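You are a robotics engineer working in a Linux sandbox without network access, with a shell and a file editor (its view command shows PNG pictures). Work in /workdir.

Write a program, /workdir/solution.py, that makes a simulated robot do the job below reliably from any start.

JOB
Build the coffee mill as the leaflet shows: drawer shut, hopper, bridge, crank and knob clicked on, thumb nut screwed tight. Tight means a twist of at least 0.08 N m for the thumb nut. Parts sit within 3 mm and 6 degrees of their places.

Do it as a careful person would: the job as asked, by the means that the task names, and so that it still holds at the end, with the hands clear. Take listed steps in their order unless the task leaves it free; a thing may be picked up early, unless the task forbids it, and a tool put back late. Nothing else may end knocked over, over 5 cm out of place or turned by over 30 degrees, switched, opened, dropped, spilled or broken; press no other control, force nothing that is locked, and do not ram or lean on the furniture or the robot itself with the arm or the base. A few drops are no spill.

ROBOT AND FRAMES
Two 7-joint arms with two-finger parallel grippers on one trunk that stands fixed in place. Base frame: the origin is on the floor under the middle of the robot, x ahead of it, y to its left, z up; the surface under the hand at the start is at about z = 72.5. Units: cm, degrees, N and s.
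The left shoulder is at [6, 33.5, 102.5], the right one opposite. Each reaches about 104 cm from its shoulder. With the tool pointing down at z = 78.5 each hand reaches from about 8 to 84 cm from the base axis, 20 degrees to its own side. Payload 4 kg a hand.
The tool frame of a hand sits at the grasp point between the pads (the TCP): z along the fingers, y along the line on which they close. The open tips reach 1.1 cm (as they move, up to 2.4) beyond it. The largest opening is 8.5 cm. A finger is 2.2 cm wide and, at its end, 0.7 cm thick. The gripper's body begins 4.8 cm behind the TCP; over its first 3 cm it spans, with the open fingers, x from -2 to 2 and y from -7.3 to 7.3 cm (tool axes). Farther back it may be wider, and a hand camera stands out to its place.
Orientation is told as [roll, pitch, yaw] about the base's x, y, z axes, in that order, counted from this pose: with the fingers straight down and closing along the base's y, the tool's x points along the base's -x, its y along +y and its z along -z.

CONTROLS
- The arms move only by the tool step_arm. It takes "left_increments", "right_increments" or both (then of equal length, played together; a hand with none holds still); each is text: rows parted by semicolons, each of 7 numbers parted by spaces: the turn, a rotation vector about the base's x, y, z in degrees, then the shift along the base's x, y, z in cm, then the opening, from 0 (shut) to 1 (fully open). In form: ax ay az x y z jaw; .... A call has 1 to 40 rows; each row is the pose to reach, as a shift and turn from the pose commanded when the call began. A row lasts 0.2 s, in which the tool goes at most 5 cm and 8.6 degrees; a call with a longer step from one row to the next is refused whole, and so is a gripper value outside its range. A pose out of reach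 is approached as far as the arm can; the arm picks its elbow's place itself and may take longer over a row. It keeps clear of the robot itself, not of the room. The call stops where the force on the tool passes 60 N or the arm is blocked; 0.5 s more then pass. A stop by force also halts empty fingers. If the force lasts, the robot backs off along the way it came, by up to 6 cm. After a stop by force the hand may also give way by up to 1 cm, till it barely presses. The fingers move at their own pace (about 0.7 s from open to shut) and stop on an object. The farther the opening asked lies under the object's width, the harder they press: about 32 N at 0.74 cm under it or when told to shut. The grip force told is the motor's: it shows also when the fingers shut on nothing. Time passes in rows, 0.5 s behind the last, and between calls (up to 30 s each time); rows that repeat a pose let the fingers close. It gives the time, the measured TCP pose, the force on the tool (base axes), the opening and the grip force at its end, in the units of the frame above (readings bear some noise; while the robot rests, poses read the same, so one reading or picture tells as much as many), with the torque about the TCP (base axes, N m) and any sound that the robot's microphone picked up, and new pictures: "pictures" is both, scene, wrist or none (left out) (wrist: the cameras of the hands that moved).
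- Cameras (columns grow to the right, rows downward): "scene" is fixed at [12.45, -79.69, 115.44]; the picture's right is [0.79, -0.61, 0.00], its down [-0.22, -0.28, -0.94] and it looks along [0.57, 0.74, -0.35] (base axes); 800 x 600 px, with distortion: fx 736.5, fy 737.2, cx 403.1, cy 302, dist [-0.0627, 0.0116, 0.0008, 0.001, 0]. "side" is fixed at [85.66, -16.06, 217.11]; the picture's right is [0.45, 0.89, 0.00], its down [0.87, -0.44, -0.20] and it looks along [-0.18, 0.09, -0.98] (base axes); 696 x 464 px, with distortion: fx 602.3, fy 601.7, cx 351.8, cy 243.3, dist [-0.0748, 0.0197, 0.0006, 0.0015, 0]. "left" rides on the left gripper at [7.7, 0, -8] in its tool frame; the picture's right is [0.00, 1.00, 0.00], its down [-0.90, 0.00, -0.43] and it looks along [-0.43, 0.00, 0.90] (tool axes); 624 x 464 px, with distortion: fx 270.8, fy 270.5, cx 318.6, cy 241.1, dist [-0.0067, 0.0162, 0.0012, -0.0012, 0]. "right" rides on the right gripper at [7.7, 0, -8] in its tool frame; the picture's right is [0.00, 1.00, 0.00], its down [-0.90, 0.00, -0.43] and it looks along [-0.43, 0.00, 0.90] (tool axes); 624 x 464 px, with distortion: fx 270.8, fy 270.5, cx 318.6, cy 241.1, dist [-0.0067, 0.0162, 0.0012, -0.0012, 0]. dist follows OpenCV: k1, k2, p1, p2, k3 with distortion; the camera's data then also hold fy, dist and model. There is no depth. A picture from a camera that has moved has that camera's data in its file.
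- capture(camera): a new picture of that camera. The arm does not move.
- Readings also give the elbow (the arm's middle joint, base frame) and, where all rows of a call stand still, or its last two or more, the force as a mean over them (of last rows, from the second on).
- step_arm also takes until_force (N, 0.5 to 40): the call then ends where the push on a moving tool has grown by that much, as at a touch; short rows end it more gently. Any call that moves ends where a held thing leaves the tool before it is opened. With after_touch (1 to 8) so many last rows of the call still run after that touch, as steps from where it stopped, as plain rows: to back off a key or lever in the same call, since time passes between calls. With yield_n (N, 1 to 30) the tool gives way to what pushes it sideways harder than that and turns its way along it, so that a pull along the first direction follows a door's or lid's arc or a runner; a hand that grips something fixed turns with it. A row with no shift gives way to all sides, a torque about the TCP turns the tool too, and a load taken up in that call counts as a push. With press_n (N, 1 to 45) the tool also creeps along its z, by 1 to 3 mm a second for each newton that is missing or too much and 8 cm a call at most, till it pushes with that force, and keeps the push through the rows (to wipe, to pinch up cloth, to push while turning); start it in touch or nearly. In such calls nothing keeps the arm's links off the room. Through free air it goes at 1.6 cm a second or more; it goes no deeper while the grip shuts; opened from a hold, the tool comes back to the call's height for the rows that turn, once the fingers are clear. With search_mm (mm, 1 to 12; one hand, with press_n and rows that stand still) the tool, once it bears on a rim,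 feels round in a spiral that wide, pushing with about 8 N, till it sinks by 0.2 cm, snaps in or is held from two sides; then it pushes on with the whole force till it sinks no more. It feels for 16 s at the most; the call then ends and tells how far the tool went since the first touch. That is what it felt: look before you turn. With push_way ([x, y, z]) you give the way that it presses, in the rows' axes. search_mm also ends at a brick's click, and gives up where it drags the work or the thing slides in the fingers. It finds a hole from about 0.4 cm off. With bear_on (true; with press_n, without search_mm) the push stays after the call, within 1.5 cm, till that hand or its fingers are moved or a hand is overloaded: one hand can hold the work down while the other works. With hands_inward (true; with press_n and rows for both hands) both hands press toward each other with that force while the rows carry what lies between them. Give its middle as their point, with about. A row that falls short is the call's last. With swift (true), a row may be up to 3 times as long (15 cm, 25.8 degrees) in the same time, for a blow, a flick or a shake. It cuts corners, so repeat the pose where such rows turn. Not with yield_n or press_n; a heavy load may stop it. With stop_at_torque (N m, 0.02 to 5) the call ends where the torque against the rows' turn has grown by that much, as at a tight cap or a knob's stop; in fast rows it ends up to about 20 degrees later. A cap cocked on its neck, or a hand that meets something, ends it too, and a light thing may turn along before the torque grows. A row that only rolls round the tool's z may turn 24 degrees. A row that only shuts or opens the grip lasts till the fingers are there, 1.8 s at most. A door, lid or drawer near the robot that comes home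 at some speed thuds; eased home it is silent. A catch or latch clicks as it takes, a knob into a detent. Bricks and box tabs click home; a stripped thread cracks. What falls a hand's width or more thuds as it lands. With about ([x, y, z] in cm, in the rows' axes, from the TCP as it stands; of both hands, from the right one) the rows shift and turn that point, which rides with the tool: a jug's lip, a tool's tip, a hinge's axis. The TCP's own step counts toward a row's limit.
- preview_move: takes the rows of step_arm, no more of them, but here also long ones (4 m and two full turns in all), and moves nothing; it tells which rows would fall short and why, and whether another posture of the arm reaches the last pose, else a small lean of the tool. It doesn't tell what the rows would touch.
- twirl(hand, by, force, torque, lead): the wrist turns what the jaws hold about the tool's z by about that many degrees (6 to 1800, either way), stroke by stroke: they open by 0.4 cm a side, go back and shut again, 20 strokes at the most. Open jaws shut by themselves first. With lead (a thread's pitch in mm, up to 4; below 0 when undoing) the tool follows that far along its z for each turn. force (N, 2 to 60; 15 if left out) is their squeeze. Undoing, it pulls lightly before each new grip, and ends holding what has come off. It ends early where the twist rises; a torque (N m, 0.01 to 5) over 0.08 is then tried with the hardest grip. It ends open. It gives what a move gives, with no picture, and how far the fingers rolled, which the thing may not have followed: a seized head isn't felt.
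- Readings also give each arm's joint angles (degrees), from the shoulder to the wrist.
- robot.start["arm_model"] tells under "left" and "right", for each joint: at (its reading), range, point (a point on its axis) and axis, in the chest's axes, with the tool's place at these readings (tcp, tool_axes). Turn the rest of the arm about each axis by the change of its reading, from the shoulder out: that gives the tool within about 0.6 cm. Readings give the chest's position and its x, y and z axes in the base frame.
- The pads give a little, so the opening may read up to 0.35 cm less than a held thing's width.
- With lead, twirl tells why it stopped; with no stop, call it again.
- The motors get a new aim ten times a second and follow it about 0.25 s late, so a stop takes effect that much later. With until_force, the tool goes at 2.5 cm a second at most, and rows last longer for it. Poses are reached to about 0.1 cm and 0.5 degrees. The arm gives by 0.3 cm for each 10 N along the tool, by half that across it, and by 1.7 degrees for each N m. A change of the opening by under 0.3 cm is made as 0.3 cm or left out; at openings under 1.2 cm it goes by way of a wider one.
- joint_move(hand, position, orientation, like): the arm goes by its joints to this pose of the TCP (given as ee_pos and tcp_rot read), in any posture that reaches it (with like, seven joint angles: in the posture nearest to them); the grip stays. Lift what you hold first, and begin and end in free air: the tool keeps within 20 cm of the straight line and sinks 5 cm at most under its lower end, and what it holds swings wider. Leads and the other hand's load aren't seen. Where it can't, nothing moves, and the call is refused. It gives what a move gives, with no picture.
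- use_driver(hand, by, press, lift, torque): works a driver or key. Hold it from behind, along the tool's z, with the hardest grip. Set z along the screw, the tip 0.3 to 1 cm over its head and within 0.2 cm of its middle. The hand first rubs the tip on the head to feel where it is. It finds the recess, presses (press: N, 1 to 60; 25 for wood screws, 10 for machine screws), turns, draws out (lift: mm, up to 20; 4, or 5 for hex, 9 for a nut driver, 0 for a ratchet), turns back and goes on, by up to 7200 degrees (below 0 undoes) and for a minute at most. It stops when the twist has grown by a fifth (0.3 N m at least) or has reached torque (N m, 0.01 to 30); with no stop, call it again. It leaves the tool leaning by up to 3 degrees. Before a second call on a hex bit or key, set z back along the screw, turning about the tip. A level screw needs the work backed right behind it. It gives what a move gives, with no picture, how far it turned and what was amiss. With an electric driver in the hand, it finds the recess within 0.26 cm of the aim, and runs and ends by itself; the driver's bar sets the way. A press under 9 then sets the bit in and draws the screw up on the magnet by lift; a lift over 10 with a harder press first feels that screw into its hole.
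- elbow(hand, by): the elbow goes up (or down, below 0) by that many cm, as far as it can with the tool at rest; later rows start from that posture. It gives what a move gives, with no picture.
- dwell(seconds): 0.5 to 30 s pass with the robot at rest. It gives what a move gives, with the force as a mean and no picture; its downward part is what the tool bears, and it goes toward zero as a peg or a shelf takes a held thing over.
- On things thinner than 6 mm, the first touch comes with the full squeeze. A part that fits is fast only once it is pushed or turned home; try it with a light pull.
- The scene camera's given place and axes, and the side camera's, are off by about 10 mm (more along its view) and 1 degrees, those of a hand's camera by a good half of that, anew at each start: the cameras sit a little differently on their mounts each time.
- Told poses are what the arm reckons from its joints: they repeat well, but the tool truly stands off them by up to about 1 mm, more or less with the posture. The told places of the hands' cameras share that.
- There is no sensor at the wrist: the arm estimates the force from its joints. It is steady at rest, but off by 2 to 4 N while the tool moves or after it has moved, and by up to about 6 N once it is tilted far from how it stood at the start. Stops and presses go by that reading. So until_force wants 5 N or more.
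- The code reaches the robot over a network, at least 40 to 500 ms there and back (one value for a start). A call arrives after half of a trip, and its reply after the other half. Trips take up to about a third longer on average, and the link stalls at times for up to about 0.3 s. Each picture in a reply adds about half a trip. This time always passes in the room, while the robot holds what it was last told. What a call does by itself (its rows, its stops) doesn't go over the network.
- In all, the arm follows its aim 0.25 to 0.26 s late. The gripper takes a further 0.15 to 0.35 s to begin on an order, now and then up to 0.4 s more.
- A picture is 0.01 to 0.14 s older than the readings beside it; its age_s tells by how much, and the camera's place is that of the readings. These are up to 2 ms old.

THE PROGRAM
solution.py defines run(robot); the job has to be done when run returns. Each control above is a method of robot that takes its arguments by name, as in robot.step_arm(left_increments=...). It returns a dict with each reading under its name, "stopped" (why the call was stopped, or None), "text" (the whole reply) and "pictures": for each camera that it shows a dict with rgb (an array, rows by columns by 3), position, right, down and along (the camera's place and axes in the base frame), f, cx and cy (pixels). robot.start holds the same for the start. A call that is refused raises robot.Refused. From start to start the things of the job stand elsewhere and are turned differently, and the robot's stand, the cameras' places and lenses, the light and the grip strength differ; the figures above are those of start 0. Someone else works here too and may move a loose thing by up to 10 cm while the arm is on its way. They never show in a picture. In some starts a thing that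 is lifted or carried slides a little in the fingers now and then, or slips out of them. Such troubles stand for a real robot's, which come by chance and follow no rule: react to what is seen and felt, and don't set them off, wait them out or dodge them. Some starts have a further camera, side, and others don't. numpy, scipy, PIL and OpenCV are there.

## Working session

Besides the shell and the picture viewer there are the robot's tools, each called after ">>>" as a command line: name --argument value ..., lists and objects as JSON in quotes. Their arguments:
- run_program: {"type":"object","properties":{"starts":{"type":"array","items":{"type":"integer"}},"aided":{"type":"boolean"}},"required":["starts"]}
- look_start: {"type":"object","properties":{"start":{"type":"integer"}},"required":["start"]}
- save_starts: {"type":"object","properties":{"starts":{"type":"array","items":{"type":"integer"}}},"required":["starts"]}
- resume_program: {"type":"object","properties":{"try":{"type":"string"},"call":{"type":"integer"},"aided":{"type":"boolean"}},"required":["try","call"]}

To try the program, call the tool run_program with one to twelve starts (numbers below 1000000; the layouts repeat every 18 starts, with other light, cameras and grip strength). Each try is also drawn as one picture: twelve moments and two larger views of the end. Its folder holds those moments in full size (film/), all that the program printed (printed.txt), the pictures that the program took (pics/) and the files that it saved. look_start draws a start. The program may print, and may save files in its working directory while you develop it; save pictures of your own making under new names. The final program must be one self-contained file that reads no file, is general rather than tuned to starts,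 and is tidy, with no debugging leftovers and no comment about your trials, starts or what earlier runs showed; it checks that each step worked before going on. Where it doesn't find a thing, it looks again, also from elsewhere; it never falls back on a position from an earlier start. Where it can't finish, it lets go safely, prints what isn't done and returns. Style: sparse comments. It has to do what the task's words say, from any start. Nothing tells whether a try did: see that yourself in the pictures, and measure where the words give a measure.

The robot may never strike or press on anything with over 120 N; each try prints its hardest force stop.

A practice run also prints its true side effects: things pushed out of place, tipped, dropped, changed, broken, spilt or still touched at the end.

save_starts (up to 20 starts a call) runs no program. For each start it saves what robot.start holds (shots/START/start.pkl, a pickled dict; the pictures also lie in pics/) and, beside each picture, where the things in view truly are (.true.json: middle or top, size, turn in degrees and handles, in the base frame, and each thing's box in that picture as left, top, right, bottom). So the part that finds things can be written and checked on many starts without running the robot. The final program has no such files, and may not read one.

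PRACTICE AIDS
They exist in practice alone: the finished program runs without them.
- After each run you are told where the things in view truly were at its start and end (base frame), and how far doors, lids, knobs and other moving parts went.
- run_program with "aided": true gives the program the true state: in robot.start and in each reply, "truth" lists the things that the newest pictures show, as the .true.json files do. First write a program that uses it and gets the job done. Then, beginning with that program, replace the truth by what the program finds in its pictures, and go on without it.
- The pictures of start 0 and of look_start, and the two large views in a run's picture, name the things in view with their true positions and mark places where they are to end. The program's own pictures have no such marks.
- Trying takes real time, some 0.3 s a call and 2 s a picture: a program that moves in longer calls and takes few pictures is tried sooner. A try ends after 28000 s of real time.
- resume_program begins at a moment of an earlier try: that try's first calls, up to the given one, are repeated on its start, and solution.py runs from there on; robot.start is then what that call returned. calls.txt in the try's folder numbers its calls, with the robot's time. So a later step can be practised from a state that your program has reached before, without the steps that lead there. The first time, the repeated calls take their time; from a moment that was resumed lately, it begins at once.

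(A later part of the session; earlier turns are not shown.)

```bash
cd /workdir && cat src/f_job.py | head -c 29000
```

```text
from e_robot import *


# ---------------------------------------------------------------- the job

WHOLE_TABLE, MID_TABLE = (55, 0) + tiles(25, 55), (55, 0) + tiles(15, 45)


class Job:
    def __init__(self, robot):
        self.link = Link(robot)
        self.parts = make_parts()
        self.case, self.drawer, self.ring, self.spindle, self.hopper, self.bridge, self.collar, self.crank, self.nut, self.knob = self.parts
        self.scene = Scene(self.parts)
        self.left, self.right = self.hands = [Hand(self.link, name, self.scene) for name in ("left", "right")]
        self.mill, self.done = [self.case], []
        self.chance, self.boldness, self.shaken = np.random.default_rng(0), 0.0, False

    def other(self, hand):
        return self.right if hand is self.left else self.left

    def use(self, hand):
        self.other(hand).park()
        return hand

    def turns(self):
        return sorted(self.hands, key=lambda hand: hand.parked)

    def nearer(self, point):
        return self.left if point[1] > self.case.pose.p[1] / 2 else self.right

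    # ------------------------------------------------------------ looking

    def overview(self, hand):
        views = []
        for x, y in ((42, 36), (58, 36), (60, 12), (42, 12)):
            self.use(hand).travel(tool_pose((x, hand.side * y, TABLE + 25.5)))
            views.append(hand.look())
        return views

    def board_views(self, hand):
        middle = self.scene.boards[hand is self.right].middle
        views = (self.use(hand).look_at(middle + (x, 0, 0), 28, yaw, 0) for x, yaw in ((-6, 100), (12, 100), (13, 15), (-9, 15)))
        return [view for view in views if view]

    def take_stock(self):
        scene = self.scene
        for thing in scene.things:
            thing.pose = None
        far = [view for hand in self.turns() for view in self.overview(hand)]
        for board in scene.boards:
            scene.place(board, far, MID_TABLE)
        scene.place(self.case, far, scene.centre() + tiles(10, 10))
        close, near = [], {}
        for hand in self.turns():
            close += self.calibrate(hand, far)
            near[hand.side] = self.board_views(hand)
        self.find_front(far + close)
        scene.place(scene.leaflet, far + near[1] + near[-1], scene.centre() + (35, 0) + tiles(15, 20))
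        for thing in scene.backdrop:
            thing.pose = fit(thing.shape, thing.pose, far + near[1] + near[-1], LEVEL, (12, 8, 5, 3, 2))
        for beaker in scene.beakers:
            beaker.pose = scene.spot(beaker, near[-1], scene.boards[1].middle[:2] + (20, -25) + tiles(20, 10))
        for part in sorted(self.parts[1:], key=lambda p: -p.shape.radius):
            area = scene.boards[part.side < 0].middle[:2] + tiles(20, 20)
            part.pose = scene.spot(part, near[part.side], area, TABLE + 0.5 * (part is self.spindle))
            if part is self.spindle and part.pose:
                scene.socket.pose = flat(*part.pose.p[:2], TABLE + 1.0)

    def calibrate(self, hand, far):
        """Corrects the camera's mount from views of the case's lid."""
        views = self.use(hand).survey(self.case.pose @ (0, 0, 8.2), 18, ((2, 0, -22), (0, 0, 0), (6, 90, 0), (0, 90, 22), (0, 180, 0)))
        before = hand.mount.copy()
        pose = fit(LID, self.case.pose, views, LEVEL, (24, 16, 10, 6, 4, 3), calibrate=True)
        pose = fit(LID, pose, views + [view for view in far if view.mount is hand.mount], LEVEL, (12, 8, 5, 3, 2, 2, 1.5, 1.5), calibrate=True)
        if len(views) < 4 or match(LID, pose, views) < 0.45:
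            hand.mount[:] = before
            raise Trouble("the case is not where it was seen")
        self.case.pose = pose
        return views

    def find_front(self, views):
        """Turns the case's pose so that its front is the face with the brass label, or else a face that was not seen."""
        def labelled(pose):
            facing = [view for view in views if unit(view.told.p - pose @ LABEL.mean(0)) @ pose.R[:, 1] < -0.2]
            contrasts = np.array([(view.tint_at(pose @ LABEL) - view.tint_at(pose @ BESIDE_LABEL)) @ (0, -1, 1) for view in facing])
            return np.nansum(np.minimum(contrasts, 0.8) - 0.25) / (len(facing) + 1)

        self.case.pose = max((self.case.pose @ spin(angle) for angle in self.case.spins(90)), key=labelled)

    def follow_mill(self, views, trust=1.0):
        """Measures the case anew, and moves what is on it along. Returns how far that was."""
        old = self.case.pose
        views = self.scene.open_views(views, old @ (0, 0, 6), [self.case] + [hand.load for hand in self.hands])
        if max(view.clear[view.cells(old @ LID.points)].mean() for view in views) < 0.25:
            return 0.0
        pose = fit(LID, old, views, LEVEL, (8, 5, 3, 2, 1.5))
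        for turns, reach, step, blur in ((span(6, 2), 2, 0.2, 2), (span(45, 5), 12, 0.5, 4)):
            starts = search(LID, [old @ spin(a) for a in turns], grid(span(reach, step), span(reach, step), [0]), views, blur, blur, reach / 8)
            other = best_fit(LID, starts + [pose], views, LEVEL)[0]
            pose = other if outdoes(LID, other, pose, views) else pose
            if match(LID, pose, views) > 0.42:
                break
        if match(LID, pose, views) < 0.35:
            raise Trouble("the mill is not where it was")
        shift, twist = pose.p - old.p, wrap(pose.yaw - old.yaw, 90)
        if norm(shift) > 0.4 or abs(twist) > 2.5:
            if trust < 1 and not outdoes(LID, pose, old, views):
                return 0.0
            trust = 1
        self.case.pose = flat(*(old.p + trust * shift)[:2], TABLE, old.yaw + trust * twist)
        for part in self.mill[1:]:
            part.pose = self.case.pose @ old.inv() @ part.pose
        return norm(shift) + abs(twist) / 8

    def inspect(self, hand, part, guess):
        """The part's pose near the guess, and its match. Of poses that match alike, the one that explains most edges wins."""
        middle = guess @ part.shape.middle
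        views = self.scene.open_views(hand.survey(middle, 14 + 1.2 * part.shape.radius), middle, [part, self.scene.socket])
        fits = [self.scene.refine(part, guess, views)]
        if guess is not part.pose or fits[0][1] < part.sure:
            fits += self.scene.other_rests(part, fits[0][0], views)
        least = 0.8 * max(score for _, score in fits)
        return max((found for found in fits if found[1] >= least), key=lambda found: support(part.shape, found[0], views) @ (1, -0.2))

    def guesses(self, part):
        """Places to look for the part: where it was, then round there and on the lid, then all over the table."""
        def likeliest(views, area, count):
            found = self.scene.detect(part, views, area, part.rests)
            found += self.scene.detect(part, views, self.case.pose.p[:2] + tiles(5, 5), part.rests, TABLE + 7.8)
            return [pose for pose, _ in sorted(found, key=lambda item: -item[1])[:count]]

        if part.pose:
            part.last = part.pose
            yield part.pose
        if part.last:
            centre = np.clip(part.last @ part.shape.middle, (30, -55, TABLE), (80, 55, TABLE))
            views = self.use(self.nearer(centre)).survey(centre, 30, ((0, 15, 12), (0, 105, 0), (0, 195, 12)))
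            yield from likeliest(views, centre[:2] + tiles(20, 20), 2)
        yield from likeliest([view for hand in self.turns() for view in self.overview(hand) + self.board_views(hand)], WHOLE_TABLE, 4)

    def find(self, part):
        best = None, 0.35
        for guess in self.guesses(part):
            try:
                found = self.inspect(self.use(self.nearer(guess @ part.shape.middle)), part, guess)
            except Trouble:
                continue
            best = max(best, found, key=lambda item: item[1])
            if best[1] > part.sure:
                break
        part.pose = best[0]
        if not part.pose:
            raise Trouble(f"the {part.name} was not found")

    # ------------------------------------------------------------ picking up and setting down

    def ranked(self, options):
        return sorted(options, key=lambda option: option[0] + self.boldness * self.chance.random())

    def place_for(self, hand, part, hold, grip, start, places):
        """The easiest of the places for that grip, with its cost. A place is a cost and the part's poses on the way there."""
        options = []
        for cost, poses in self.ranked(places):
            tools, gaps = [pose @ grip for pose in poses], (hold.width, min(OPEN, hold.width + 1.2))
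            if options and cost > options[0][0] + 1.5:
                break
            if tools[0].tilt > 80 and all(hand.room(tool, gap, [part]) > 0 for tool in tools for gap in gaps):
                cost += hand.arm.strain(*tools)
                options += [(cost, poses[0], tools[-1])] * int(cost < np.inf)
        return next(((cost, pose) for cost, pose, tool in self.ranked(options) if hand.connects(start, tool)), (np.inf, None))

    def plan(self, hand, part, places):
        """The easiest hold, grip and place that work together, or None."""
        best = np.inf, None
        grips = [(cost + (180 - tilt) / 30, hold, grip) for cost, hold, grip in part.grips() if (tilt := (part.pose @ grip).tilt) > 85]
        for cost, hold, grip in self.ranked(grips):
            tool = part.pose @ grip
            if cost > best[0] - 1.2:
                break
            if hand.room(tool, hold.width, [part]) <= 0 or any(hand.room(tool.backed(d), hold.opening) <= 0 for d in (0, 1, 2, 4, 6)):
                continue
            cost += hand.arm.strain(tool, tool.backed(5))
            cost += 2 * max(0, 0.6 - hand.room(tool.backed(1), hold.opening, [part]))
            if cost < best[0] - 0.4:
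                extra, place = self.place_for(hand, part, hold, grip, tool, places(part, hold, grip))
                best = min(best, (cost + extra, (hand, part, hold, grip, place)), key=lambda option: option[0])
        return best[1]

    def seat_places(self, part, hold, grip):
        """The crank may point anywhere, as it can be turned afterwards. A ring on its side does not show which end is its top."""
        if hold is not part.holds[0] or part is self.ring and part.pose.tilt > 45:
            return []
        turns = [(abs(a) / 45, a) for a in range(-180, 180, 30)] if part is self.crank else [(0, a) for a in part.spins(20)]
        return [(cost, [self.seat(part, out) @ spin(angle) for out in (part.slack, part.entry + 1.5)]) for cost, angle in turns]

    def rest_places(self, part, hold, grip):
        """On or just over a free spot, as nearly upright as the grip allows."""
        spot, lean = Pose(self.scene.free_ground(part)), unit(swing(grip.R[:, 2], -UP))
        return [(tilt / 5 + 1.5 * lift, [spot.raised(lift) @ spin(angle) @ part.lying(lean * tilt)])
                for tilt, lift, angle in grid(np.arange(0, 106, 15), (0.05, 1.5, 3), np.arange(0, 360, 30))]

    def pick(self, hand, part, hold, grip):
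        tool = part.pose @ grip
        self.use(hand).travel(hand.free_spot(tool, -tool.R[:, 2], hold.opening, 5), hold.opening)
        views = self.scene.open_views([hand.look()], part.middle, [part, self.scene.socket])
        again = fit(part.shape, part.pose, views, LEVEL)
        if match(part.shape, again, views) < 0.2 or norm(again @ part.shape.middle - part.middle) > 0.6:
            raise Trouble(f"the {part.name} has moved")
        hand.run(line(hand.aim, tool.backed(1), 1.2) + line(tool.backed(1), tool, 0.35), until_force=8)
        if norm(hand.at.p - tool.p) > 0.35:
            raise Trouble(f"the fingers met something on the way to the {part.name}")
        hand.grip(0)
        if abs(hand.gap - hold.width) > min(0.45, 0.7 * hold.width):
            raise Trouble(f"the fingers did not get hold of the {part.name}")
        hand.load, hand.hold, hand.held = part, hold, grip.inv()
        hand.withdraw(UP, 0.7)

    def put_down(self, hand, pose):
        tool = pose @ hand.held.inv()
        hand.travel(hand.free_spot(tool, UP, hand.gap))
        hand.go(tool.raised(-0.05), 0.3, until_force=7)
        hand.release()

    def pushes(self, part):
        """Costs, points within the part and directions of pushes that give it more room."""
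        scene, points = self.scene, part.pose @ part.shape.points[::4]
        under = [part] + scene.boards * int(points[:, 2].min() > TABLE + 0.6)
        for angle in range(0, 360, 30):
            way = spin(angle) @ (1, 0, 0)
            now, *later = (scene.clearance(points + d * way, under) for d in range(4))
            if np.min(later) > min(now.min(), 0) - 0.1:
                outward = min(norm(part.middle + 3 * way - board.middle) for board in scene.boards)
                cost = 0.4 * outward - 3 * np.log(later[-1].clip(0) + 0.3).mean()
                for point in part.pose @ part.shape.inside:
                    yield cost + 0.3 * point[2] + 0.3 * abs(np.cross(way, point - part.middle)[2]), point, angle

    def plan_push(self, hand, part):
        """Where the shut finger tips begin and end the best push, or None."""
        tips = hand_points(0)[0]
        for _, point, angle in self.ranked(self.pushes(part)):
            way = spin(angle) @ (1, 0, 0)
            for lean, yaw in itertools.product([(0, 0, 0)] + [spin(angle + a) @ (25, 0, 0) for a in range(0, 360, 90)], (90, 270, 0, 180)):
                touch = tool_pose(point - 0.25 * UP, angle + yaw, lean).backed(tip_reach(0))
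                if hand.room(touch, 0, [part]) > 0.1:
                    behind = (touch.moved(-d * way) for d in np.arange(1, 30, 0.5))
                    first = next(tool for tool in behind if part.shape.depth(part.pose.inv() @ tool @ tips).max() < -0.5)
                    way_in = [first.backed(d) for d in (6, 4, 2, 0)] + [first.moved(d * way) for d in (1, 2, 3, 4)]
                    if all(hand.room(tool, 0, [part]) > 0.1 for tool in way_in) and hand.arm.strain(way_in[0], way_in[-1]) < 2.6:
                        return first, way_in[-1]
        return None

    def nudge(self, hand, part):
        push = self.plan_push(hand, part)
        if not push:
            raise Trouble(f"the {part.name} cannot be reached")
        self.use(hand).travel(push[0].backed(6), 0.0)
        if not hand.go(push[0], 0.7, until_force=8):
            hand.go(push[1], 0.4, until_force=8)
            hand.go(hand.aim.moved(0.15 * (push[0].p - push[1].p)))
        hand.go(hand.aim.backed(6))

    def check_grip(self, hand, views):
        """Measures whether the load has slid down or swung round between the pads. Returns about how far."""
        tool = spin(np.degrees(np.arctan2(*hand.at.R[:2, 1]))) @ Pose(R=hand.at.R)
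        shape, views, pivot = hand.load.shape, [view.held_at(tool) for view in views], tool @ (0, 0, tip_reach(hand.gap) - 0.6)
        old = tool @ hand.held
        held = fit(shape, old, views, GRIPPED, (4, 3, 2, 1.5), pivot)
        slid = search(shape, [held.turned((0, a, 0), pivot) for a in span(24, 2)], np.outer(span(1.8, 0.1) - 0.6, UP), views, 2, 5, 0.3)
        other, score = best_fit(shape, [held] + slid, views, GRIPPED, pivot)
        if score < 0.18 - 0.1 * self.boldness:
            raise Trouble(f"the {hand.load.name} has shifted in the fingers")
        held = other if outdoes(shape, other, held, views) else held
        shown = np.cross(held @ old.inv() @ pivot - pivot, unit(pivot - views[0].told.p))
        change = max(1.4 * norm(shown), norm(turn_of(held.R @ old.R.T)) / 7)
        if change > 0.28:
            hand.held = tool.inv() @ held
        return change

    # ------------------------------------------------------------ the case

    def bench_cost(self, pose):
        """How poor a place this is for building, with the case's front to the robot."""
        scene, boards = self.scene, self.scene.boards
        foot = pose @ grid(span(6.5, 1.3), span(6.5, 1.3), [0.5])
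        lane = pose @ grid(span(4.5, 1.5), np.arange(-20, -6, 1.5), [2.5])
        from_boards = scene.clearance(foot, [thing for thing in scene.things if thing not in boards]).min()
        from_parts = scene.clearance(np.concatenate([foot, lane]), [self.case, *boards]).min()
        if from_boards < 0.3 or from_parts < 1.0:
            return np.inf
        strain = max(hand.arm.strain(tool_pose(pose @ (0, 0, 23), 70 * hand.side)) for hand in self.hands)
        astray = max(0, abs(pose.p[0] - scene.centre()[0] - 2) - 3)
        return 2 * strain + 0.25 * astray + 0.3 * max(0, 1.5 - from_boards) + 0.2 * max(0, 7 - from_parts) + abs(wrap(pose.yaw + 90)) / 40

    def place_case(self):
        case = self.case
        case.pose = case.pose or flat(*case.last.p[:2], TABLE, case.last.yaw)
        spots = [flat(x, y, TABLE, -90) for x, y in self.scene.centre() + grid(np.arange(-7.5, 10, 1.5), span(9, 1.5))]
        bench = min(spots, key=self.bench_cost)
        for _ in range(4):
            hand = self.use(self.left if case.pose.p[1] > 0 else self.right)
            views = hand.survey(case.pose @ (0, 0, 8.2), 18, ((2, 0, -22), (0, 90, 0), (0, 180, 0)))
            self.follow_mill(views)
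            if abs(wrap(case.pose.yaw + 90)) < 12:
                self.find_front(views)
            if abs(wrap(case.pose.yaw + 90)) < 12 and self.bench_cost(case.pose) <= self.bench_cost(bench) + 0.6:
                return
            plan = self.plan(hand, case, lambda *_: [(0, [bench])]) or self.plan(self.other(hand), case, lambda *_: [(0, [bench])])
            if not plan:
                raise Trouble("the case cannot be taken")
            self.pick(*plan[:4])
            self.put_down(plan[0], bench)
        raise Trouble("the case does not stand right")

    # ------------------------------------------------------------ fitting parts

    def seat(self, part, out=0.0):
        """Where the part belongs, or that far out from there."""
        pose = self.case.pose @ Pose(part.seat + np.multiply(part.way, out))
        if part in (self.nut, self.knob):
            return flat(*(self.crank.pose @ (part.seat[0], 0, 1.2))[:2], pose.p[2], pose.yaw)
        if part in (self.collar, self.crank) or part is self.bridge and out > 1:
            axis = self.spindle.pose @ (0, 0, min(11, pose.p[2] + 0.5 - self.spindle.pose.p[2]))
            return flat(*axis[:2], pose.p[2], pose.yaw)
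        return pose

    def astray(self, part):
        """How far the part is from its seat, leaving out a little sideways play; infinite where it is askew."""
        twist = abs(wrap(part.pose.yaw - self.case.pose.yaw, part.period)) if part in (self.drawer, self.bridge) else 0
        offset, way = part.pose.p - self.seat(part).p, self.case.pose.R @ part.way
        return np.hypot(offset @ way, max(0, norm(np.cross(offset, way)) - 0.2)) if part.pose.tilt < 10 and twist < 6 else np.inf

    def slide_in(self, hand, part, tool):
        """Slides the held drawer half way in, just above the case's floor."""
        hand.go(tool(part.entry + 0.4).raised(0.13), 0.6)
        hand.go(tool(4.5).raised(0.13), 0.4, until_force=7)
        return norm(hand.at.p - tool(4.5).p) < 1.0

    def lower(self, hand, part, tool):
        """Brings the held part down to its seat, feeling for the way where it catches."""
        def out_now():
            return hand.at.p[2] - tool(0).p[2]

        end, enough = -0.15, part.slack + 0.3 * (part in (self.ring, self.spindle, self.knob))
        hand.go(tool(part.entry + 0.4), 0.6)
        for _ in range(3):
            rows = [hand.aim]
            for out in [1.8, 0.9, end] if part is self.bridge else [end]:
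                if end <= out < out_now():
                    rows += line(rows[-1], tool(out), 0.2)
            hand.run(rows, until_force=7)
            before = out_now()
            if before < enough or part is self.knob:
                break
            hand.play([hand.aim] * 3, press_n=9, search_mm=4, push_way=[0, 0, -1])
            if not enough < out_now() < before - 0.15:
                break
        return out_now() < enough

    def sight_pin(self, knob, views, unmasked):
        """How far the held knob has to go aside, judged from where it and the crank's pin show in the same picture."""
        crank = flat(*self.crank.pose.p[:2], self.seat(self.crank).p[2], self.crank.pose.yaw)
        starts = search(PIN, [crank], grid(span(1, 0.1), span(1, 0.1), [0]), views, 2, 3, 0.2)
        seen, score = best_fit(PIN, starts + [crank], views, SLIDING)
        if score < 0.25 - 0.1 * self.boldness:
            raise Trouble("the crank's pin was not seen")
        return (seen.p - crank.p - fit(KNOB, knob, [unmasked], SLIDING).p + knob.p) * (score > 0.25)

    def insert(self, hand, part, angle):
        def tool(out):
            return self.seat(part, out).moved(aside) @ spin(angle) @ hand.held.inv()

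        aside, above = np.zeros(3), part.entry + 1.5
        for _ in range(6):
            hand.travel(hand.free_spot(tool(above).moved(np.array([0, 10 * hand.side, 0])), UP, hand.gap, 0))
            views = [hand.look()]
            hand.travel(tool(above))
            views.append(hand.look())
            slid = self.check_grip(hand, views)
            masked = [view.without([(part.shape, view.tool @ hand.held)]) for view in views]
            moved = 0 if part is self.knob else self.follow_mill(masked, 0.5 * (hand.at.tilt > 140))
            if max(slid, moved) > 0.8:
                continue
            aside = np.array([0.0, (0, 0, -0.13, 0.13, -0.26, 0.26)[part.misses % 6], 0])
            if part is self.knob:
                aside += self.sight_pin(hand.at @ hand.held, masked, views[-1])
            if (self.slide_in if part is self.drawer else self.lower)(hand, part, tool):
                hand.release()
                return self.mill.append(part)
            hand.go(tool(above), 0.6)
            part.misses += 1
            if part is self.drawer:  # it may have pushed the case, which cannot be seen from here
                break
        raise Trouble(f"the {part.name} does not go in")

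    def fetch(self, part):
        """Puts the part on the mill; one that lies badly is first set down in a better way, or pushed."""
        for _ in range(6):
            self.find(part)
            hands = [self.nearer(part.middle)]
            if not part.snap and self.astray(part) < part.slack:
                self.mill.append(part)
                return hands[0]
            hands += [self.other(hands[0])] * int(abs(part.middle[1] - self.case.pose.p[1]) < 15)
            plans = ((self.plan(hand, part, places), places) for places in (self.seat_places, self.rest_places) for hand in hands)
            plan, places = next((item for item in plans if item[0]), (None, None))
            if plan:
                hand, *_, place = plan
                self.pick(*plan[:4])
                if places == self.seat_places:
                    self.insert(hand, part, place.yaw - self.seat(part).yaw)
                    return hand
                self.put_down(hand, place)
            else:
                self.nudge(hands[0], part)
            part.pose, part.last, self.boldness = None, part.pose, min(2.5, self.boldness + 0.3)
        raise Trouble(f"the {part.name} cannot be taken as it lies")

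    def set_tips(self, hand, point, gap, yaws):
        """Brings the finger tips straight down to the point."""
        tools = [tool_pose(point + UP * tip_reach(gap), yaw) for yaw in yaws]
        tool = min(tools, key=lambda t: hand.arm.strain(t) + norm(turn_of(t.R @ hand.aim.R.T)) / 200 + 9 * (hand.room(t.raised(0.3), gap) < 0))
        hand.travel(hand.free_spot(tool, UP, gap), gap)
        hand.go(tool, 0.6, until_force=8)

    def press_home(self, hand, part):
        gap, height = part.snap
        self.set_tips(hand, part.pose @ (0, 0, height) + UP * 0.4, gap, part.pose.yaw + np.arange(0, 360, 180 if part.period else 15))
        for force in (18, 28, 38):
            if not self.link.clicks:
                hand.play([hand.aim] * 7, press_n=force)
        hand.withdraw()
        if not self.link.clicks:
            self.mill.remove(part)
            raise Trouble(f"the {part.name} has not clicked")

    def shut_drawer(self, hand):
        tips = self.drawer.pose @ (0, -2.9 - 1.1 - 0.8, 1.2)
        self.set_tips(hand, tips, 0.0, self.case.pose.yaw + np.array([90, 270]))
        home = self.case.pose @ (0, self.drawer.seat[1] - 2.9 - 1.1 + 0.25, 0)
        hand.go(Pose((*home[:2], hand.aim.p[2]), hand.aim.R), 0.3, until_force=12)
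        hand.go(hand.aim.moved(-1.5 * self.case.pose.R[:, 1]), 1.0)
        self.drawer.pose = self.seat(self.drawer)
        hand.withdraw()

    def turn_crank(self, hand, heading, tolerance):
        for _ in range(6):
            if self.measure(self.use(hand), self.crank) > 0.6:
                raise Trouble("the crank was not seen in its place")
            crank = self.crank.pose
            angle = np.clip(wrap(heading - crank.yaw), -45, 45)
            if abs(angle) < tolerance:
                return
            self.set_tips(hand, crank @ (3.9, 0, 0.3), 3.0, crank.yaw + np.array([0, 180]))
            hand.grip(1.35)
            hand.run([hand.aim.turned((0, 0, a), crank.p) for a in np.linspace(0, angle, 12)], until_force=8)
            hand.grip(3.0)
            for part in self.mill[self.mill.index(self.crank):]:
                part.pose = part.pose.turned((0, 0, angle), crank.p)
            hand.withdraw()
        raise Trouble("the crank does not turn")

    def screw_nut(self):
        """The right hand bars the crank while the left one turns the nut."""
        self.turn_crank(self.left, -90, 15)
        self.left.park()
        bar = (flat(*self.crank.pose.p, self.crank.pose.yaw) @ spin(90) @ tool_pose((-2.1, -7.6, 0), 0, (60, 0, 0))).backed(tip_reach(0))
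        self.right.travel(bar.backed(4), 0.0)
        self.right.go(bar, 1.0, until_force=8)
        self.set_tips(self.left, np.array([*self.nut.pose.p[:2], self.seat(self.nut).p[2] + 0.7]), 3.6, [60])
        for _ in range(5):
            reply = self.left.read(self.link("twirl", hand="left", by=720, force=15, torque=0.15, lead=1.0))
            tight = "torque" in (reply["stopped"] or "")
            if tight:
                break
        self.left.aim, self.left.jaw = self.left.at, self.left.gap
        self.left.withdraw()
        self.right.go(self.right.aim.moved(-0.5 * self.crank.pose.R[:, 1]).backed(4), 1.0)
        if not tight:
            raise Trouble("the nut is not tight")

    def measure(self, hand, part):
        """Looks at the mill and tells how far the part is from its seat; infinite if it is not there."""
        angles = ((0, 0, -20), (0, 40, -10)) if part is self.drawer else ((0, 15, 0), (0, 115, 0))
        views = hand.survey(self.seat(part) @ (0, 0, part.shape.high[2]), 19, angles)
        self.follow_mill(views)
        if part in (self.spindle, self.hopper, self.bridge, self.collar):
            self.spindle.pose, score = self.measure_lean(views)
        if part is not self.spindle:
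            shape = {self.drawer: PULL, self.ring: RING.piece(2, 1.9, 4)}.get(part, part.shape)
            views = [view.without([(LID, self.case.pose)] * (part is self.drawer)) for view in views]
            seat, outs = self.seat(part), np.outer(np.arange(0, part.slack + 0.3, 0.1), self.case.pose.R @ part.way)
            outs = np.concatenate([outs, outs[30:] - 0.45 * UP])  # a half open drawer may sag
            turns = {self.crank: span(180, 2), self.bridge: span(20, 2)}.get(part, [0])
            starts = search(shape, [seat @ spin(a) for a in turns], outs, views, 2, 3, 0.3)
            part.pose, score = best_fit(shape, starts + [seat], views, SLIDING if part is self.drawer else SEATED)
        return self.astray(part) if score > 0.28 else np.inf

    def measure_lean(self, views):
        foot = self.case.pose @ Pose(self.spindle.seat)
        shape = TIP if self.bridge in self.mill else SHAFT
        most = 1.5 if self.bridge in self.mill else 6
        leaning = [foot.turned((a, b, 0), foot.p) for a, b in grid(span(most, most / 4), span(most, most / 4))]
        starts = search(shape, leaning, np.zeros((1, 3)), views, 2, 3, 0.2)
        return best_fit(shape, [foot] + starts, views, (0.01, 0.01, 0.01, 3, 3, 0.1), foot.p)

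    def mount(self, part):
        if self.shaken:
            self.stand_clear()
            if self.mill == [self.case]:
                self.place_case()
            else:
                self.follow_mill(self.nearer(self.case.middle).survey(self.case.middle, 32))
        hand = self.use(self.fetch(part) if part not in self.mill else self.left if part.side > 0 else self.right)
        out = self.measure(hand, part)
        if out > part.slack + 0.1 and not (part.snap and self.link.clicks):
            self.mill.remove(part)
            raise Trouble(f"the {part.name} is not in its place")
        if part is self.drawer and out > 0.2:
            self.shut
```

```bash
cd /workdir && cat src/f_job.py | tail -c +29001
```

```text
_drawer(hand)
        elif part is self.nut:
            self.screw_nut()
        elif part.snap and not self.link.clicks:
            self.press_home(hand, part)
        else:
            return
        if self.measure(self.use(hand), part) > 0.25 and not part.snap:
            raise Trouble(f"the {part.name} is not home")
        if part is self.nut:
            self.measure(hand, self.crank)

    # ------------------------------------------------------------ the whole

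    def set_aside(self, hand, elsewhere):
        """Puts the load back where it lay, or else on a free spot."""
        part, grip = hand.load, hand.held.inv()
        place = part.pose
        if part is not self.case and (elsewhere or part.middle[2] > TABLE + 7.5):
            place = self.place_for(hand, part, hand.hold, grip, hand.aim, self.rest_places(part, hand.hold, grip))[1] or place
        self.put_down(hand, place)

    def recover(self):
        for hand in self.hands:
            for elsewhere in (False, True, True):
                if hand.load:
                    with contextlib.suppress(Trouble):
                        self.set_aside(hand, elsewhere)
            if not hand.parked and (hand.jaw == 0 or hand.room(hand.aim) < 1.0):
                hand.let_go()

    def persist(self, step, *args, tries=12):
        """Repeats the step until it works, choosing more freely after each failure that was not a slip."""
        self.boldness, self.shaken = 0.0, False
        for _ in range(tries):
            try:
                self.recover()
                step(*args)
                return True
            except (Trouble, ValueError) as trouble:
                print(f"Trouble: {trouble}.")
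                self.boldness, self.shaken = min(2.5, self.boldness + 0.4 * (not isinstance(trouble, Slip))), True
        return False

    def stand_clear(self):
        for hand in self.hands:
            hand.park()

    def build(self):
        if self.persist(self.take_stock, tries=3) and self.persist(self.place_case):
            for part in [part for part in self.parts[1:] if part not in self.done]:
                self.link.clicks = 0
                if not self.persist(self.mount, part):
                    break
                self.done.append(part)
            else:
                self.persist(self.turn_crank, self.right, self.case.pose.yaw, 3, tries=2)
                if not self.persist(self.mount, self.drawer, tries=3):
                    self.done.remove(self.drawer)
        self.persist(self.stand_clear, tries=2)
        missing = [part.name for part in self.parts[1:] if part not in self.done]
        print("Not done: " + ", ".join(missing) if missing else "The coffee mill is built.")


def run(robot):
    Job(robot).build()
```

```bash
cd /workdir && cat src/c_vision.py && cat dev.py && cat t4.py
```

```text
from b_shapes import *


# ---------------------------------------------------------------- pictures

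def sample(image, pixels):
    spots = pixels.reshape(-1, 2).astype(np.float32)
    values = cv2.remap(image, np.resize(spots, (len(spots) // 512 + 1, 512, 2)), None, cv2.INTER_LINEAR)
    return values.reshape(-1, *image.shape[2:])[:len(spots)].reshape(*pixels.shape[:-1], *image.shape[2:])


class View:
    """A hand camera's picture. mount is that camera's correction, shared by all its pictures."""
    GAIN = np.float32(250)  # slopes and edge maps are kept as whole numbers

    def __init__(self, picture, mount, gap):
        axes = Rotation.from_matrix(np.array([picture[k] for k in ("right", "down", "along")]).T).as_matrix()
        self.told = Pose(picture["position"], axes)
        self.tool = self.told @ CAMERA.inv()
        self.mount = mount
        self.focal = np.array([picture["f"], picture.get("fy", picture["f"])])
        self.centre = np.array([picture["cx"], picture["cy"]])
        self.dist = picture.get("dist", np.zeros(5))
        smooth = cv2.GaussianBlur(np.asarray(picture["rgb"], np.float32)[:, :, :3], (0, 0), 0.7)
        self.slopes = np.int16([cv2.Sobel(smooth, -1, 1 - k, k, scale=self.GAIN / 8) for k in (0, 1)])
        self.maps = {}
        self.clear = np.pad(np.ones(np.subtract(smooth.shape[:2], 8), np.float32), 4)
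        half, tip = gap / 2, tip_reach(gap)
        link = [(x, y, z) for x in (-1.4, 1.4) for y, z in ((half, tip - 3.8), (half + 2.2, tip - 4.3), (half / 3 + 5.7, -6.8), (0, -6.8))]
        palm = grid((-2, 2), (-3.5, 3.5), (-6.5, -4.8))
        for corners in [block.corners for block in finger_blocks(gap)[:4]] + [link, np.multiply(link, (1, -1, 1)), palm]:
            self.cover(self.tool @ corners)
        fingers = cv2.erode(np.uint8(self.clear == 0), np.ones((15, 15), np.uint8), borderValue=0) > 0
        tint = np.log(smooth + 8) @ np.float32([[1, 0, 0], [-1, -1, 1], [0, 1, 0]])
        self.tint = np.float16(tint - (np.median(tint[fingers], 0) - FINGERS) * WHITE_BALANCE)

    def cover(self, corners):
        hull = cv2.convexHull(np.round(self.project(corners)).astype(np.int32))
        cv2.polylines(cv2.fillConvexPoly(self.clear, hull, 0), [hull], True, 0, 5)

    def without(self, things):
        """The same view with these (shape, pose) pairs masked out."""
        twin = copy.copy(self)
        twin.clear = self.clear.copy()
        for shape, pose in things:
            for solid in shape.solids:
                if not solid.cut:
                    twin.cover(pose @ solid.corners)
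        return twin

    def held_at(self, tool):
        """The same picture as if the tool had stood there."""
        twin = copy.copy(self)
        twin.told, twin.tool = tool @ CAMERA, tool
        return twin

    def pose(self, extra=0.0):
        d = self.mount + extra
        return self.told @ Pose(d[:3], turn(d[3:]))

    def project(self, points, extra=0.0):
        q = self.pose(extra).inv() @ points
        depth = np.maximum(q[..., 2], 0.3)
        x, y = np.clip(q[..., 0] / depth, -5, 5), np.clip(q[..., 1] / depth, -5, 5)
        k1, k2, p1, p2, k3 = self.dist
        r2 = np.minimum(x * x + y * y, 2.5)
        gain = 1 + r2 * (k1 + r2 * (k2 + r2 * k3))
        bent = (x * gain + 2 * p1 * x * y + p2 * (r2 + 2 * x * x), y * gain + 2 * p2 * x * y + p1 * (r2 + 2 * y * y))
        return np.stack(bent, -1) * self.focal + self.centre

    def cells(self, points):
        pixels = np.round(self.project(points)).astype(int)
        return tuple(np.clip(pixels[..., 1 - k], 0, self.clear.shape[k] - 1) for k in (0, 1))

    def coloured(self, colour, points):
        """For each point, whether it shows in that colour, and whether it shows at all."""
        if colour not in self.maps:
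            self.maps[colour] = cv2.inRange(np.float32(self.tint), *colour) > 0
        cells = self.cells(points)
        return np.array([self.maps[colour][cells] * self.clear[cells], self.clear[cells]])

    def tint_at(self, points):
        cells = self.cells(points)
        shown = self.clear[cells] > 0
        return np.median(np.float32(self.tint[cells][shown]), 0) if shown.mean() > 0.5 else np.full(3, np.nan)

    def outline(self, shape, pose, grain=0.02):
        """The shape's visible edge points: indices, outline flags, pixels and normals in the picture."""
        index, outer = shape.seen_from(pose.inv() @ self.pose().p, grain)
        pixels = self.project(pose @ shape.points[index])
        along = self.project(pose @ (shape.points[index] + 0.05 * shape.tangents[index])) - pixels
        return index, outer, pixels, along[:, ::-1] * (1, -1) / (norm(along)[:, None] + 1e-9)

    def edge_map(self, blur):
        """For each of eight directions, how near a clear edge of that direction is."""
        if blur not in self.maps:
            gx, gy = self.slopes / self.GAIN
            xx, xy, yy = (gx * gx).sum(2), (gx * gy).sum(2), (gy * gy).sum(2)
            strength, angle = np.sqrt(xx + yy), np.arctan2(2 * xy, xx - yy) / 2
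            pixels = np.stack(np.meshgrid(*map(np.arange, strength.shape[::-1])), -1)
            across = np.stack([np.cos(angle), np.sin(angle)], -1)
            ridge = (strength >= sample(strength, pixels + across)) & (strength >= sample(strength, pixels - across))
            edges = strength ** 2 / (strength ** 2 + 25) * ridge
            disc = cv2.getStructuringElement(cv2.MORPH_ELLIPSE, (2 * blur + 1,) * 2)
            layers = [cv2.dilate(np.float32(edges * np.cos(angle - k * np.pi / 8) ** 16), disc) for k in range(8)]
            self.maps[blur] = np.uint8([cv2.GaussianBlur(layer, (0, 0), 0.7 * blur) * self.GAIN + 0.5 for layer in layers])
        return self.maps[blur]

    def scores(self, shape, pose, shifts, blur):
        """A rough match for the pose at each of the shifts, as a sum and the most it could be."""
        index, outer, _, normals = self.outline(shape, pose, 0.03 * blur)
        stride = len(index) // 70 + 1
        weight = np.where(outer[::stride], 1.0, 0.4) * stride
        layer = np.round(np.arctan2(normals[::stride, 1], normals[::stride, 0]) / np.pi * 8).astype(int) % 8
        rows, cols = self.cells(pose @ shape.points[index[::stride]] + shifts[:, None])
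        clear = self.clear[rows, cols]
        return (self.edge_map(blur)[layer, rows, cols] * clear) @ weight / self.GAIN, clear @ weight

    def find_edges(self, shape, pose, reach):
        """For each visible edge point: the offset of the likeliest edge in the picture, how clear that is, and the point's weight."""
        index, outer, pixels, normals = self.outline(shape, pose)
        offsets = span(np.ceil(reach) + 1, 0.5)
        spots = pixels[:, None] + normals[:, None] * offsets[:, None]
        gx, gy = (sample(slope, spots) / self.GAIN for slope in self.slopes)
        nx, ny = normals.T[:, :, None, None]
        strength, along = norm(gx * nx + gy * ny), norm(gx * ny - gy * nx)
        straight = strength ** 2 / (strength ** 2 + along ** 2 + 1e-3)
        peak = np.zeros(strength.shape, bool)
        peak[:, 1:-1] = (strength[:, 1:-1] >= strength[:, :-2]) & (strength[:, 1:-1] > strength[:, 2:])
        clear = strength ** 2 / (strength ** 2 + 25) * straight ** 3 * peak * sample(self.clear, spots)
        best = np.clip((clear * strength ** 0.3 * np.exp(-(offsets / reach) ** 2)).argmax(1), 2, len(offsets) - 3)
        rows = np.arange(len(best))
        a, b, c = (strength[rows, best + k] for k in (-2, 0, 2))
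        offset = offsets[best] + np.clip((a - c) / (2 * np.minimum(a - 2 * b + c, -1e-3)), -0.5, 0.5)
        weight = np.where(outer, 1.0, 0.45) * (sample(self.clear, pixels) > 0.99)
        return shape.points[index], pixels, normals, offset, clear[rows, best], weight


# How far a fit may stray: cm along, and degrees about, x, y and z.
FREE = (3.0, 3.0, 3.0, 30.0, 30.0, 30.0)
LEVEL = (3.0, 3.0, 1e-5, 1e-4, 1e-4, 30.0)
GRIPPED = (0.004, 0.03, 0.3, 0.2, 3.0, 0.2)
SEATED = (1.0, 1.0, 1.0, 0.5, 0.5, 20.0)
SLIDING = (1.0, 1.0, 1e-5, 1e-4, 1e-4, 0.2)
MOUNT = (0.5, 0.5, 0.7, 0.7, 0.7, 0.7)


def fit(shape, start, views, spread=FREE, reaches=(6, 4, 3, 2, 2, 1.5), pivot=None, calibrate=False):
    """Moves the shape's edges onto those in the pictures; calibrate corrects the camera's mount as well."""
    size = 12 if calibrate else 6
    prior = 1 / np.concatenate([spread, MOUNT])[:size] ** 2
    steps = (np.eye(12) * np.tile([0.01] * 3 + [0.1] * 3, 2))[:size]
    pivot = start @ shape.middle if pivot is None else pivot
    strayed = np.concatenate([np.zeros(6), views[0].mount])

    def placed(d):
        return start.turned(d[3:6], pivot).moved(d[:3])

    for reach in reaches:
        pose, nearby = placed(strayed), [placed(strayed + d) for d in steps]
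        rows = []
        for view in views:
            points, pixels, normals, offset, clear, weight = view.find_edges(shape, pose, reach)
            slopes = [((view.project(near @ points, d[6:]) - pixels) * normals).sum(1) / d.sum() for near, d in zip(nearby, steps)]
            rows.append((np.array(slopes).T, offset, clear * weight))
        slopes, offset, clear = (np.concatenate(c) for c in zip(*rows))
        change = np.zeros(size)
        for width in (reach, reach * 0.6, reach * 0.4, reach * 0.3):
            weight = clear / (1 + ((offset - slopes @ change) / width) ** 2) ** 2 / (0.5 * reach) ** 2
            change = np.linalg.solve((slopes.T * weight) @ slopes + np.diag(prior), slopes.T @ (weight * offset) - prior * strayed[:size])
        strayed[:size] += change
        views[0].mount[:] = strayed[6:]
    return placed(strayed)


def colour_share(colour, points, views):
    hits, shown = sum(view.coloured(colour, points).sum(-1) for view in views)
    return hits / (shown + 5)


def likeness(shape, points, views):
    return np.clip(0.3 + 1.4 * colour_share(shape.colour, points, views), 0, 1)


def support(shape, pose, views, slack=1.0):
    """How much of the shape's outline the pictures bear out, and how much of it is in sight."""
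    *_, offset, clear, weight = (np.concatenate(c) for c in zip(*(view.find_edges(shape, pose, 2 * slack) for view in views)))
    return np.array([(weight * clear * np.exp(-(offset / slack) ** 2 / 2)).sum(), weight.sum()])


def match(shape, pose, views, slack=1.0):
    """The share of the outline that is borne out, lessened where the colour is wrong."""
    found, shown = support(shape, pose, views, slack)
    return found / (shown + 8) * likeness(shape, pose @ shape.inside, views)


def outdoes(shape, pose, other, views):
    """Whether the pose matches clearly better than the other, and not just by showing less of its outline."""
    return (match(shape, pose, views) > match(shape, other, views) + 0.08
            and support(shape, pose, views)[0] > 1.08 * support(shape, other, views)[0])


def best_fit(shape, starts, views, spread=FREE, pivot=None):
    """The best of the fits from several starting poses, and its match."""
    rough = [fit(shape, start, views, spread, (5, 4, 3), pivot) for start in starts]
    rough.sort(key=lambda pose: -match(shape, pose, views, 1.5))
    fine = [fit(shape, pose, views, spread, (3, 2, 2, 1.5), pivot) for pose in rough[:3]]
    return max(((pose, match(shape, pose, views)) for pose in fine), key=lambda found: found[1])


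def search(shape, poses, shifts, views, blur, count, apart):
    """The likeliest few of the poses, each tried at all the shifts, that lie apart."""
    found = []
    for pose in poses:
        probes = pose @ shape.inside[:12] + shifts[:, None]
        showing = [view for view in views if view.clear[view.cells(probes[::5])].any()]
        colour = likeness(shape, probes, showing) if showing else np.zeros(1)
        likely = colour > 0.5
        if likely.any():
            hits, most = np.sum([view.scores(shape, pose, shifts[likely], blur) for view in showing], 0)
            score = hits / (most + 15) * colour[likely]
            found += [(score[k], pose.moved(shifts[likely][k])) for k in np.argsort(-score)[:8]]
    best, corners = [], grid(*zip(shape.low, shape.high))
    for _, pose in sorted(found, key=lambda item: -item[0]):
        if len(best) < count and all(norm(pose @ corners - other @ corners).max() > apart for other in best):
            best.append(pose)
    return best
import sys; sys.path[:0]=['/workdir/src','/workdir']
import pickle,glob,time
from f_job import *
from mont import mont
np.set_printoptions(precision=2,suppress=True,linewidth=200)
TRUE={'case':'coffee mill case','drawer':'grounds drawer','ring':'burr ring','spindle':'burr spindle','hopper':'bean hopper','bridge':'bearing bridge','collar':'notched collar','crank':'mill crank','nut':'thumb nut','knob':'crank knob'}
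PARTS={p.name:p for p in make_parts()}
def rundir(r):
    r=str(r).split(':'); return sorted(glob.glob(f'/workdir/runs/{int(r[0]):03d}_start'+(r[1] if len(r)>1 else '*')))[0]
def state(r,name='drawer'): return pickle.load(open(f'{rundir(r)}/state_{name}.pkl','rb'))
def view(r,n,gap=None,src=None):
    d=pickle.load(open(f'{rundir(r)}/p{n:03d}.pkl','rb')); h,P=list(d['pictures'].items())[0]
    m=state(src or r)['hands'][h=='right'][0]
    v=View(P,m.copy(),gap if gap is not None else d['gap'] or 8.5); v.rgb=P['rgb']; v.truth={t['name']:t for t in d.get('truth') or []}; v.n=n; return v
def draw(v,items,half=None,out=450,centre=None,mask=True):
    if items or centre is not None:
        px=v.project(items[0][1]@items[0][0].points) if items else None
        c=(px.min(0)+px.max(0))/2 if centre is None else v.project(np.array(centre))
        h=half or max(px.max(0)-px.min(0))*0.6+4
    else: c,h=np.array([312,232]),312
    if half==312: c=np.array([312,232])
    s=out/(2*h)
    M=np.array([[s,0,out/2-s*c[0]],[0,s,out/2-s*c[1]]])
    im=cv2.warpAffine(np.ascontiguousarray(v.rgb[:,:,::-1]),M,(out,out),flags=cv2.INTER_CUBIC)
    im=(255*(im/255.)**0.7).astype(np.uint8)
    if mask:
        m=cv2.warpAffine(v.clear,M,(out,out))>0.5
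        cs,_=cv2.findContours(m.astype(np.uint8),cv2.RETR_LIST,cv2.CHAIN_APPROX_NONE); cv2.drawContours(im,cs,-1,(255,128,0),1)
    for shape,pose in items:
        idx,outer,px,n=v.outline(shape,pose)
        for q,o in zip(np.clip(px*s+M[:,2],-99,9999),outer):
            cv2.circle(im,(int(q[0]*16),int(q[1]*16)),16,(0,0,255) if o else (255,255,0),-1,cv2.LINE_AA,4)
    return im
def pf(v): return f"<{v.p[0]:.2f} {v.p[1]:.2f} {v.p[2]:.2f} y{v.yaw:.1f} t{v.tilt:.1f}>"
class FakeRobot:
    def __init__(s,start):
        s.start=dict(start); s.Refused=Exception
        for n,y in (('left',42),('right',-42)):
            s.start.update({n+'_tcp_rot':[0,0,70*np.sign(y)],n+'_ee_pos':[36,y,105.5],n+'_finger_gap':8.5,n+'_joint angles':[-55.0, 20.0, -55.0, 100.0, 15.0, 75.0, 110.0]})
def rawview(r,n,mounts):
    d=pickle.load(open(f'{rundir(r)}/p{n:03d}.pkl','rb')); h,P=list(d['pictures'].items())[0]
    v=View(P,mounts[h=='right'],d['gap'] or 8.5); v.rgb=P['rgb']; v.truth={t['name']:t for t in d.get('truth') or []}; v.n=n; return v
def offline(r,name):
    s=pickle.load(open(f'{rundir(r)}/{name}.pkl','rb')); job=Job(FakeRobot(s['start']))
    for t,p in zip(job.scene.things,s['poses']): t.pose=p and Pose(*p)
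    if 'mill' in s: job.mill=[p for p in job.parts if p.name in s['mill']]
    return job,s
def pics(r):
    import os
    return [(int(os.path.basename(f).split('_')[0]),os.path.basename(f).split('_')[1][:-5]) for f in sorted(glob.glob(rundir(r)+'/pics/*.json'),key=lambda f:int(os.path.basename(f).split('_')[0])) if 'true' not in f and not os.path.basename(f).startswith('000')]
def picview(r,n,job,gap=8.5):
    import json
    f=glob.glob(rundir(r)+f'/pics/{n:03d}_*.png')[0]; P=json.load(open(f[:-3]+'json')); P['rgb']=cv2.imread(f)[:,:,::-1].copy()
    v=View(P,job.hands['right' in f].mount,gap); v.rgb=P['rgb']; v.n=n; return v
def replay_stock(r):
    start=state('54:228')['start']; job=Job(FakeRobot(start)); it=iter(pics(r))
    def nxt(hand):
        n,h=next(it); assert h==hand.name,(n,h); return picview(r,n,job)
    job.overview=lambda hand:[nxt(job.use(hand)) for _ in range(4)]
    job.board_views=lambda hand:[nxt(job.use(hand)) for _ in range(4)]
    for h in job.hands: h.survey=lambda p,d,angles,h=h:[nxt(h) for _ in angles]
    def use(hand):
        hand.parked=False; job.other(hand).parked=True; return hand
    job.use=use; job.take_stock()
    s={'start':start,'poses':[t.pose and (t.pose.p,t.pose.R) for t in job.scene.things],'hands':[(h.mount.copy(),) for h in job.hands]}
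    pickle.dump(s,open(rundir(r)+'/state_drawer.pkl','wb')); return job
from dev import *
job=replay_stock('56:305')
print([h.mount for h in job.hands])
for p in job.parts: print(p.name,p.pose and (pf(p.pose),p.middle))
import json
for n,h in pics('56:305'):
    if 280<n<480:
        v=picview('56:305',n,job); c=v.told; hit=c.p+c.R[:,2]*(c.p[2]-73.5)/-c.R[2,2]
        print(n,h[0],np.round(v.tool.p,0).astype(int),np.round(hit[:2]).astype(int),end=' | ')
```

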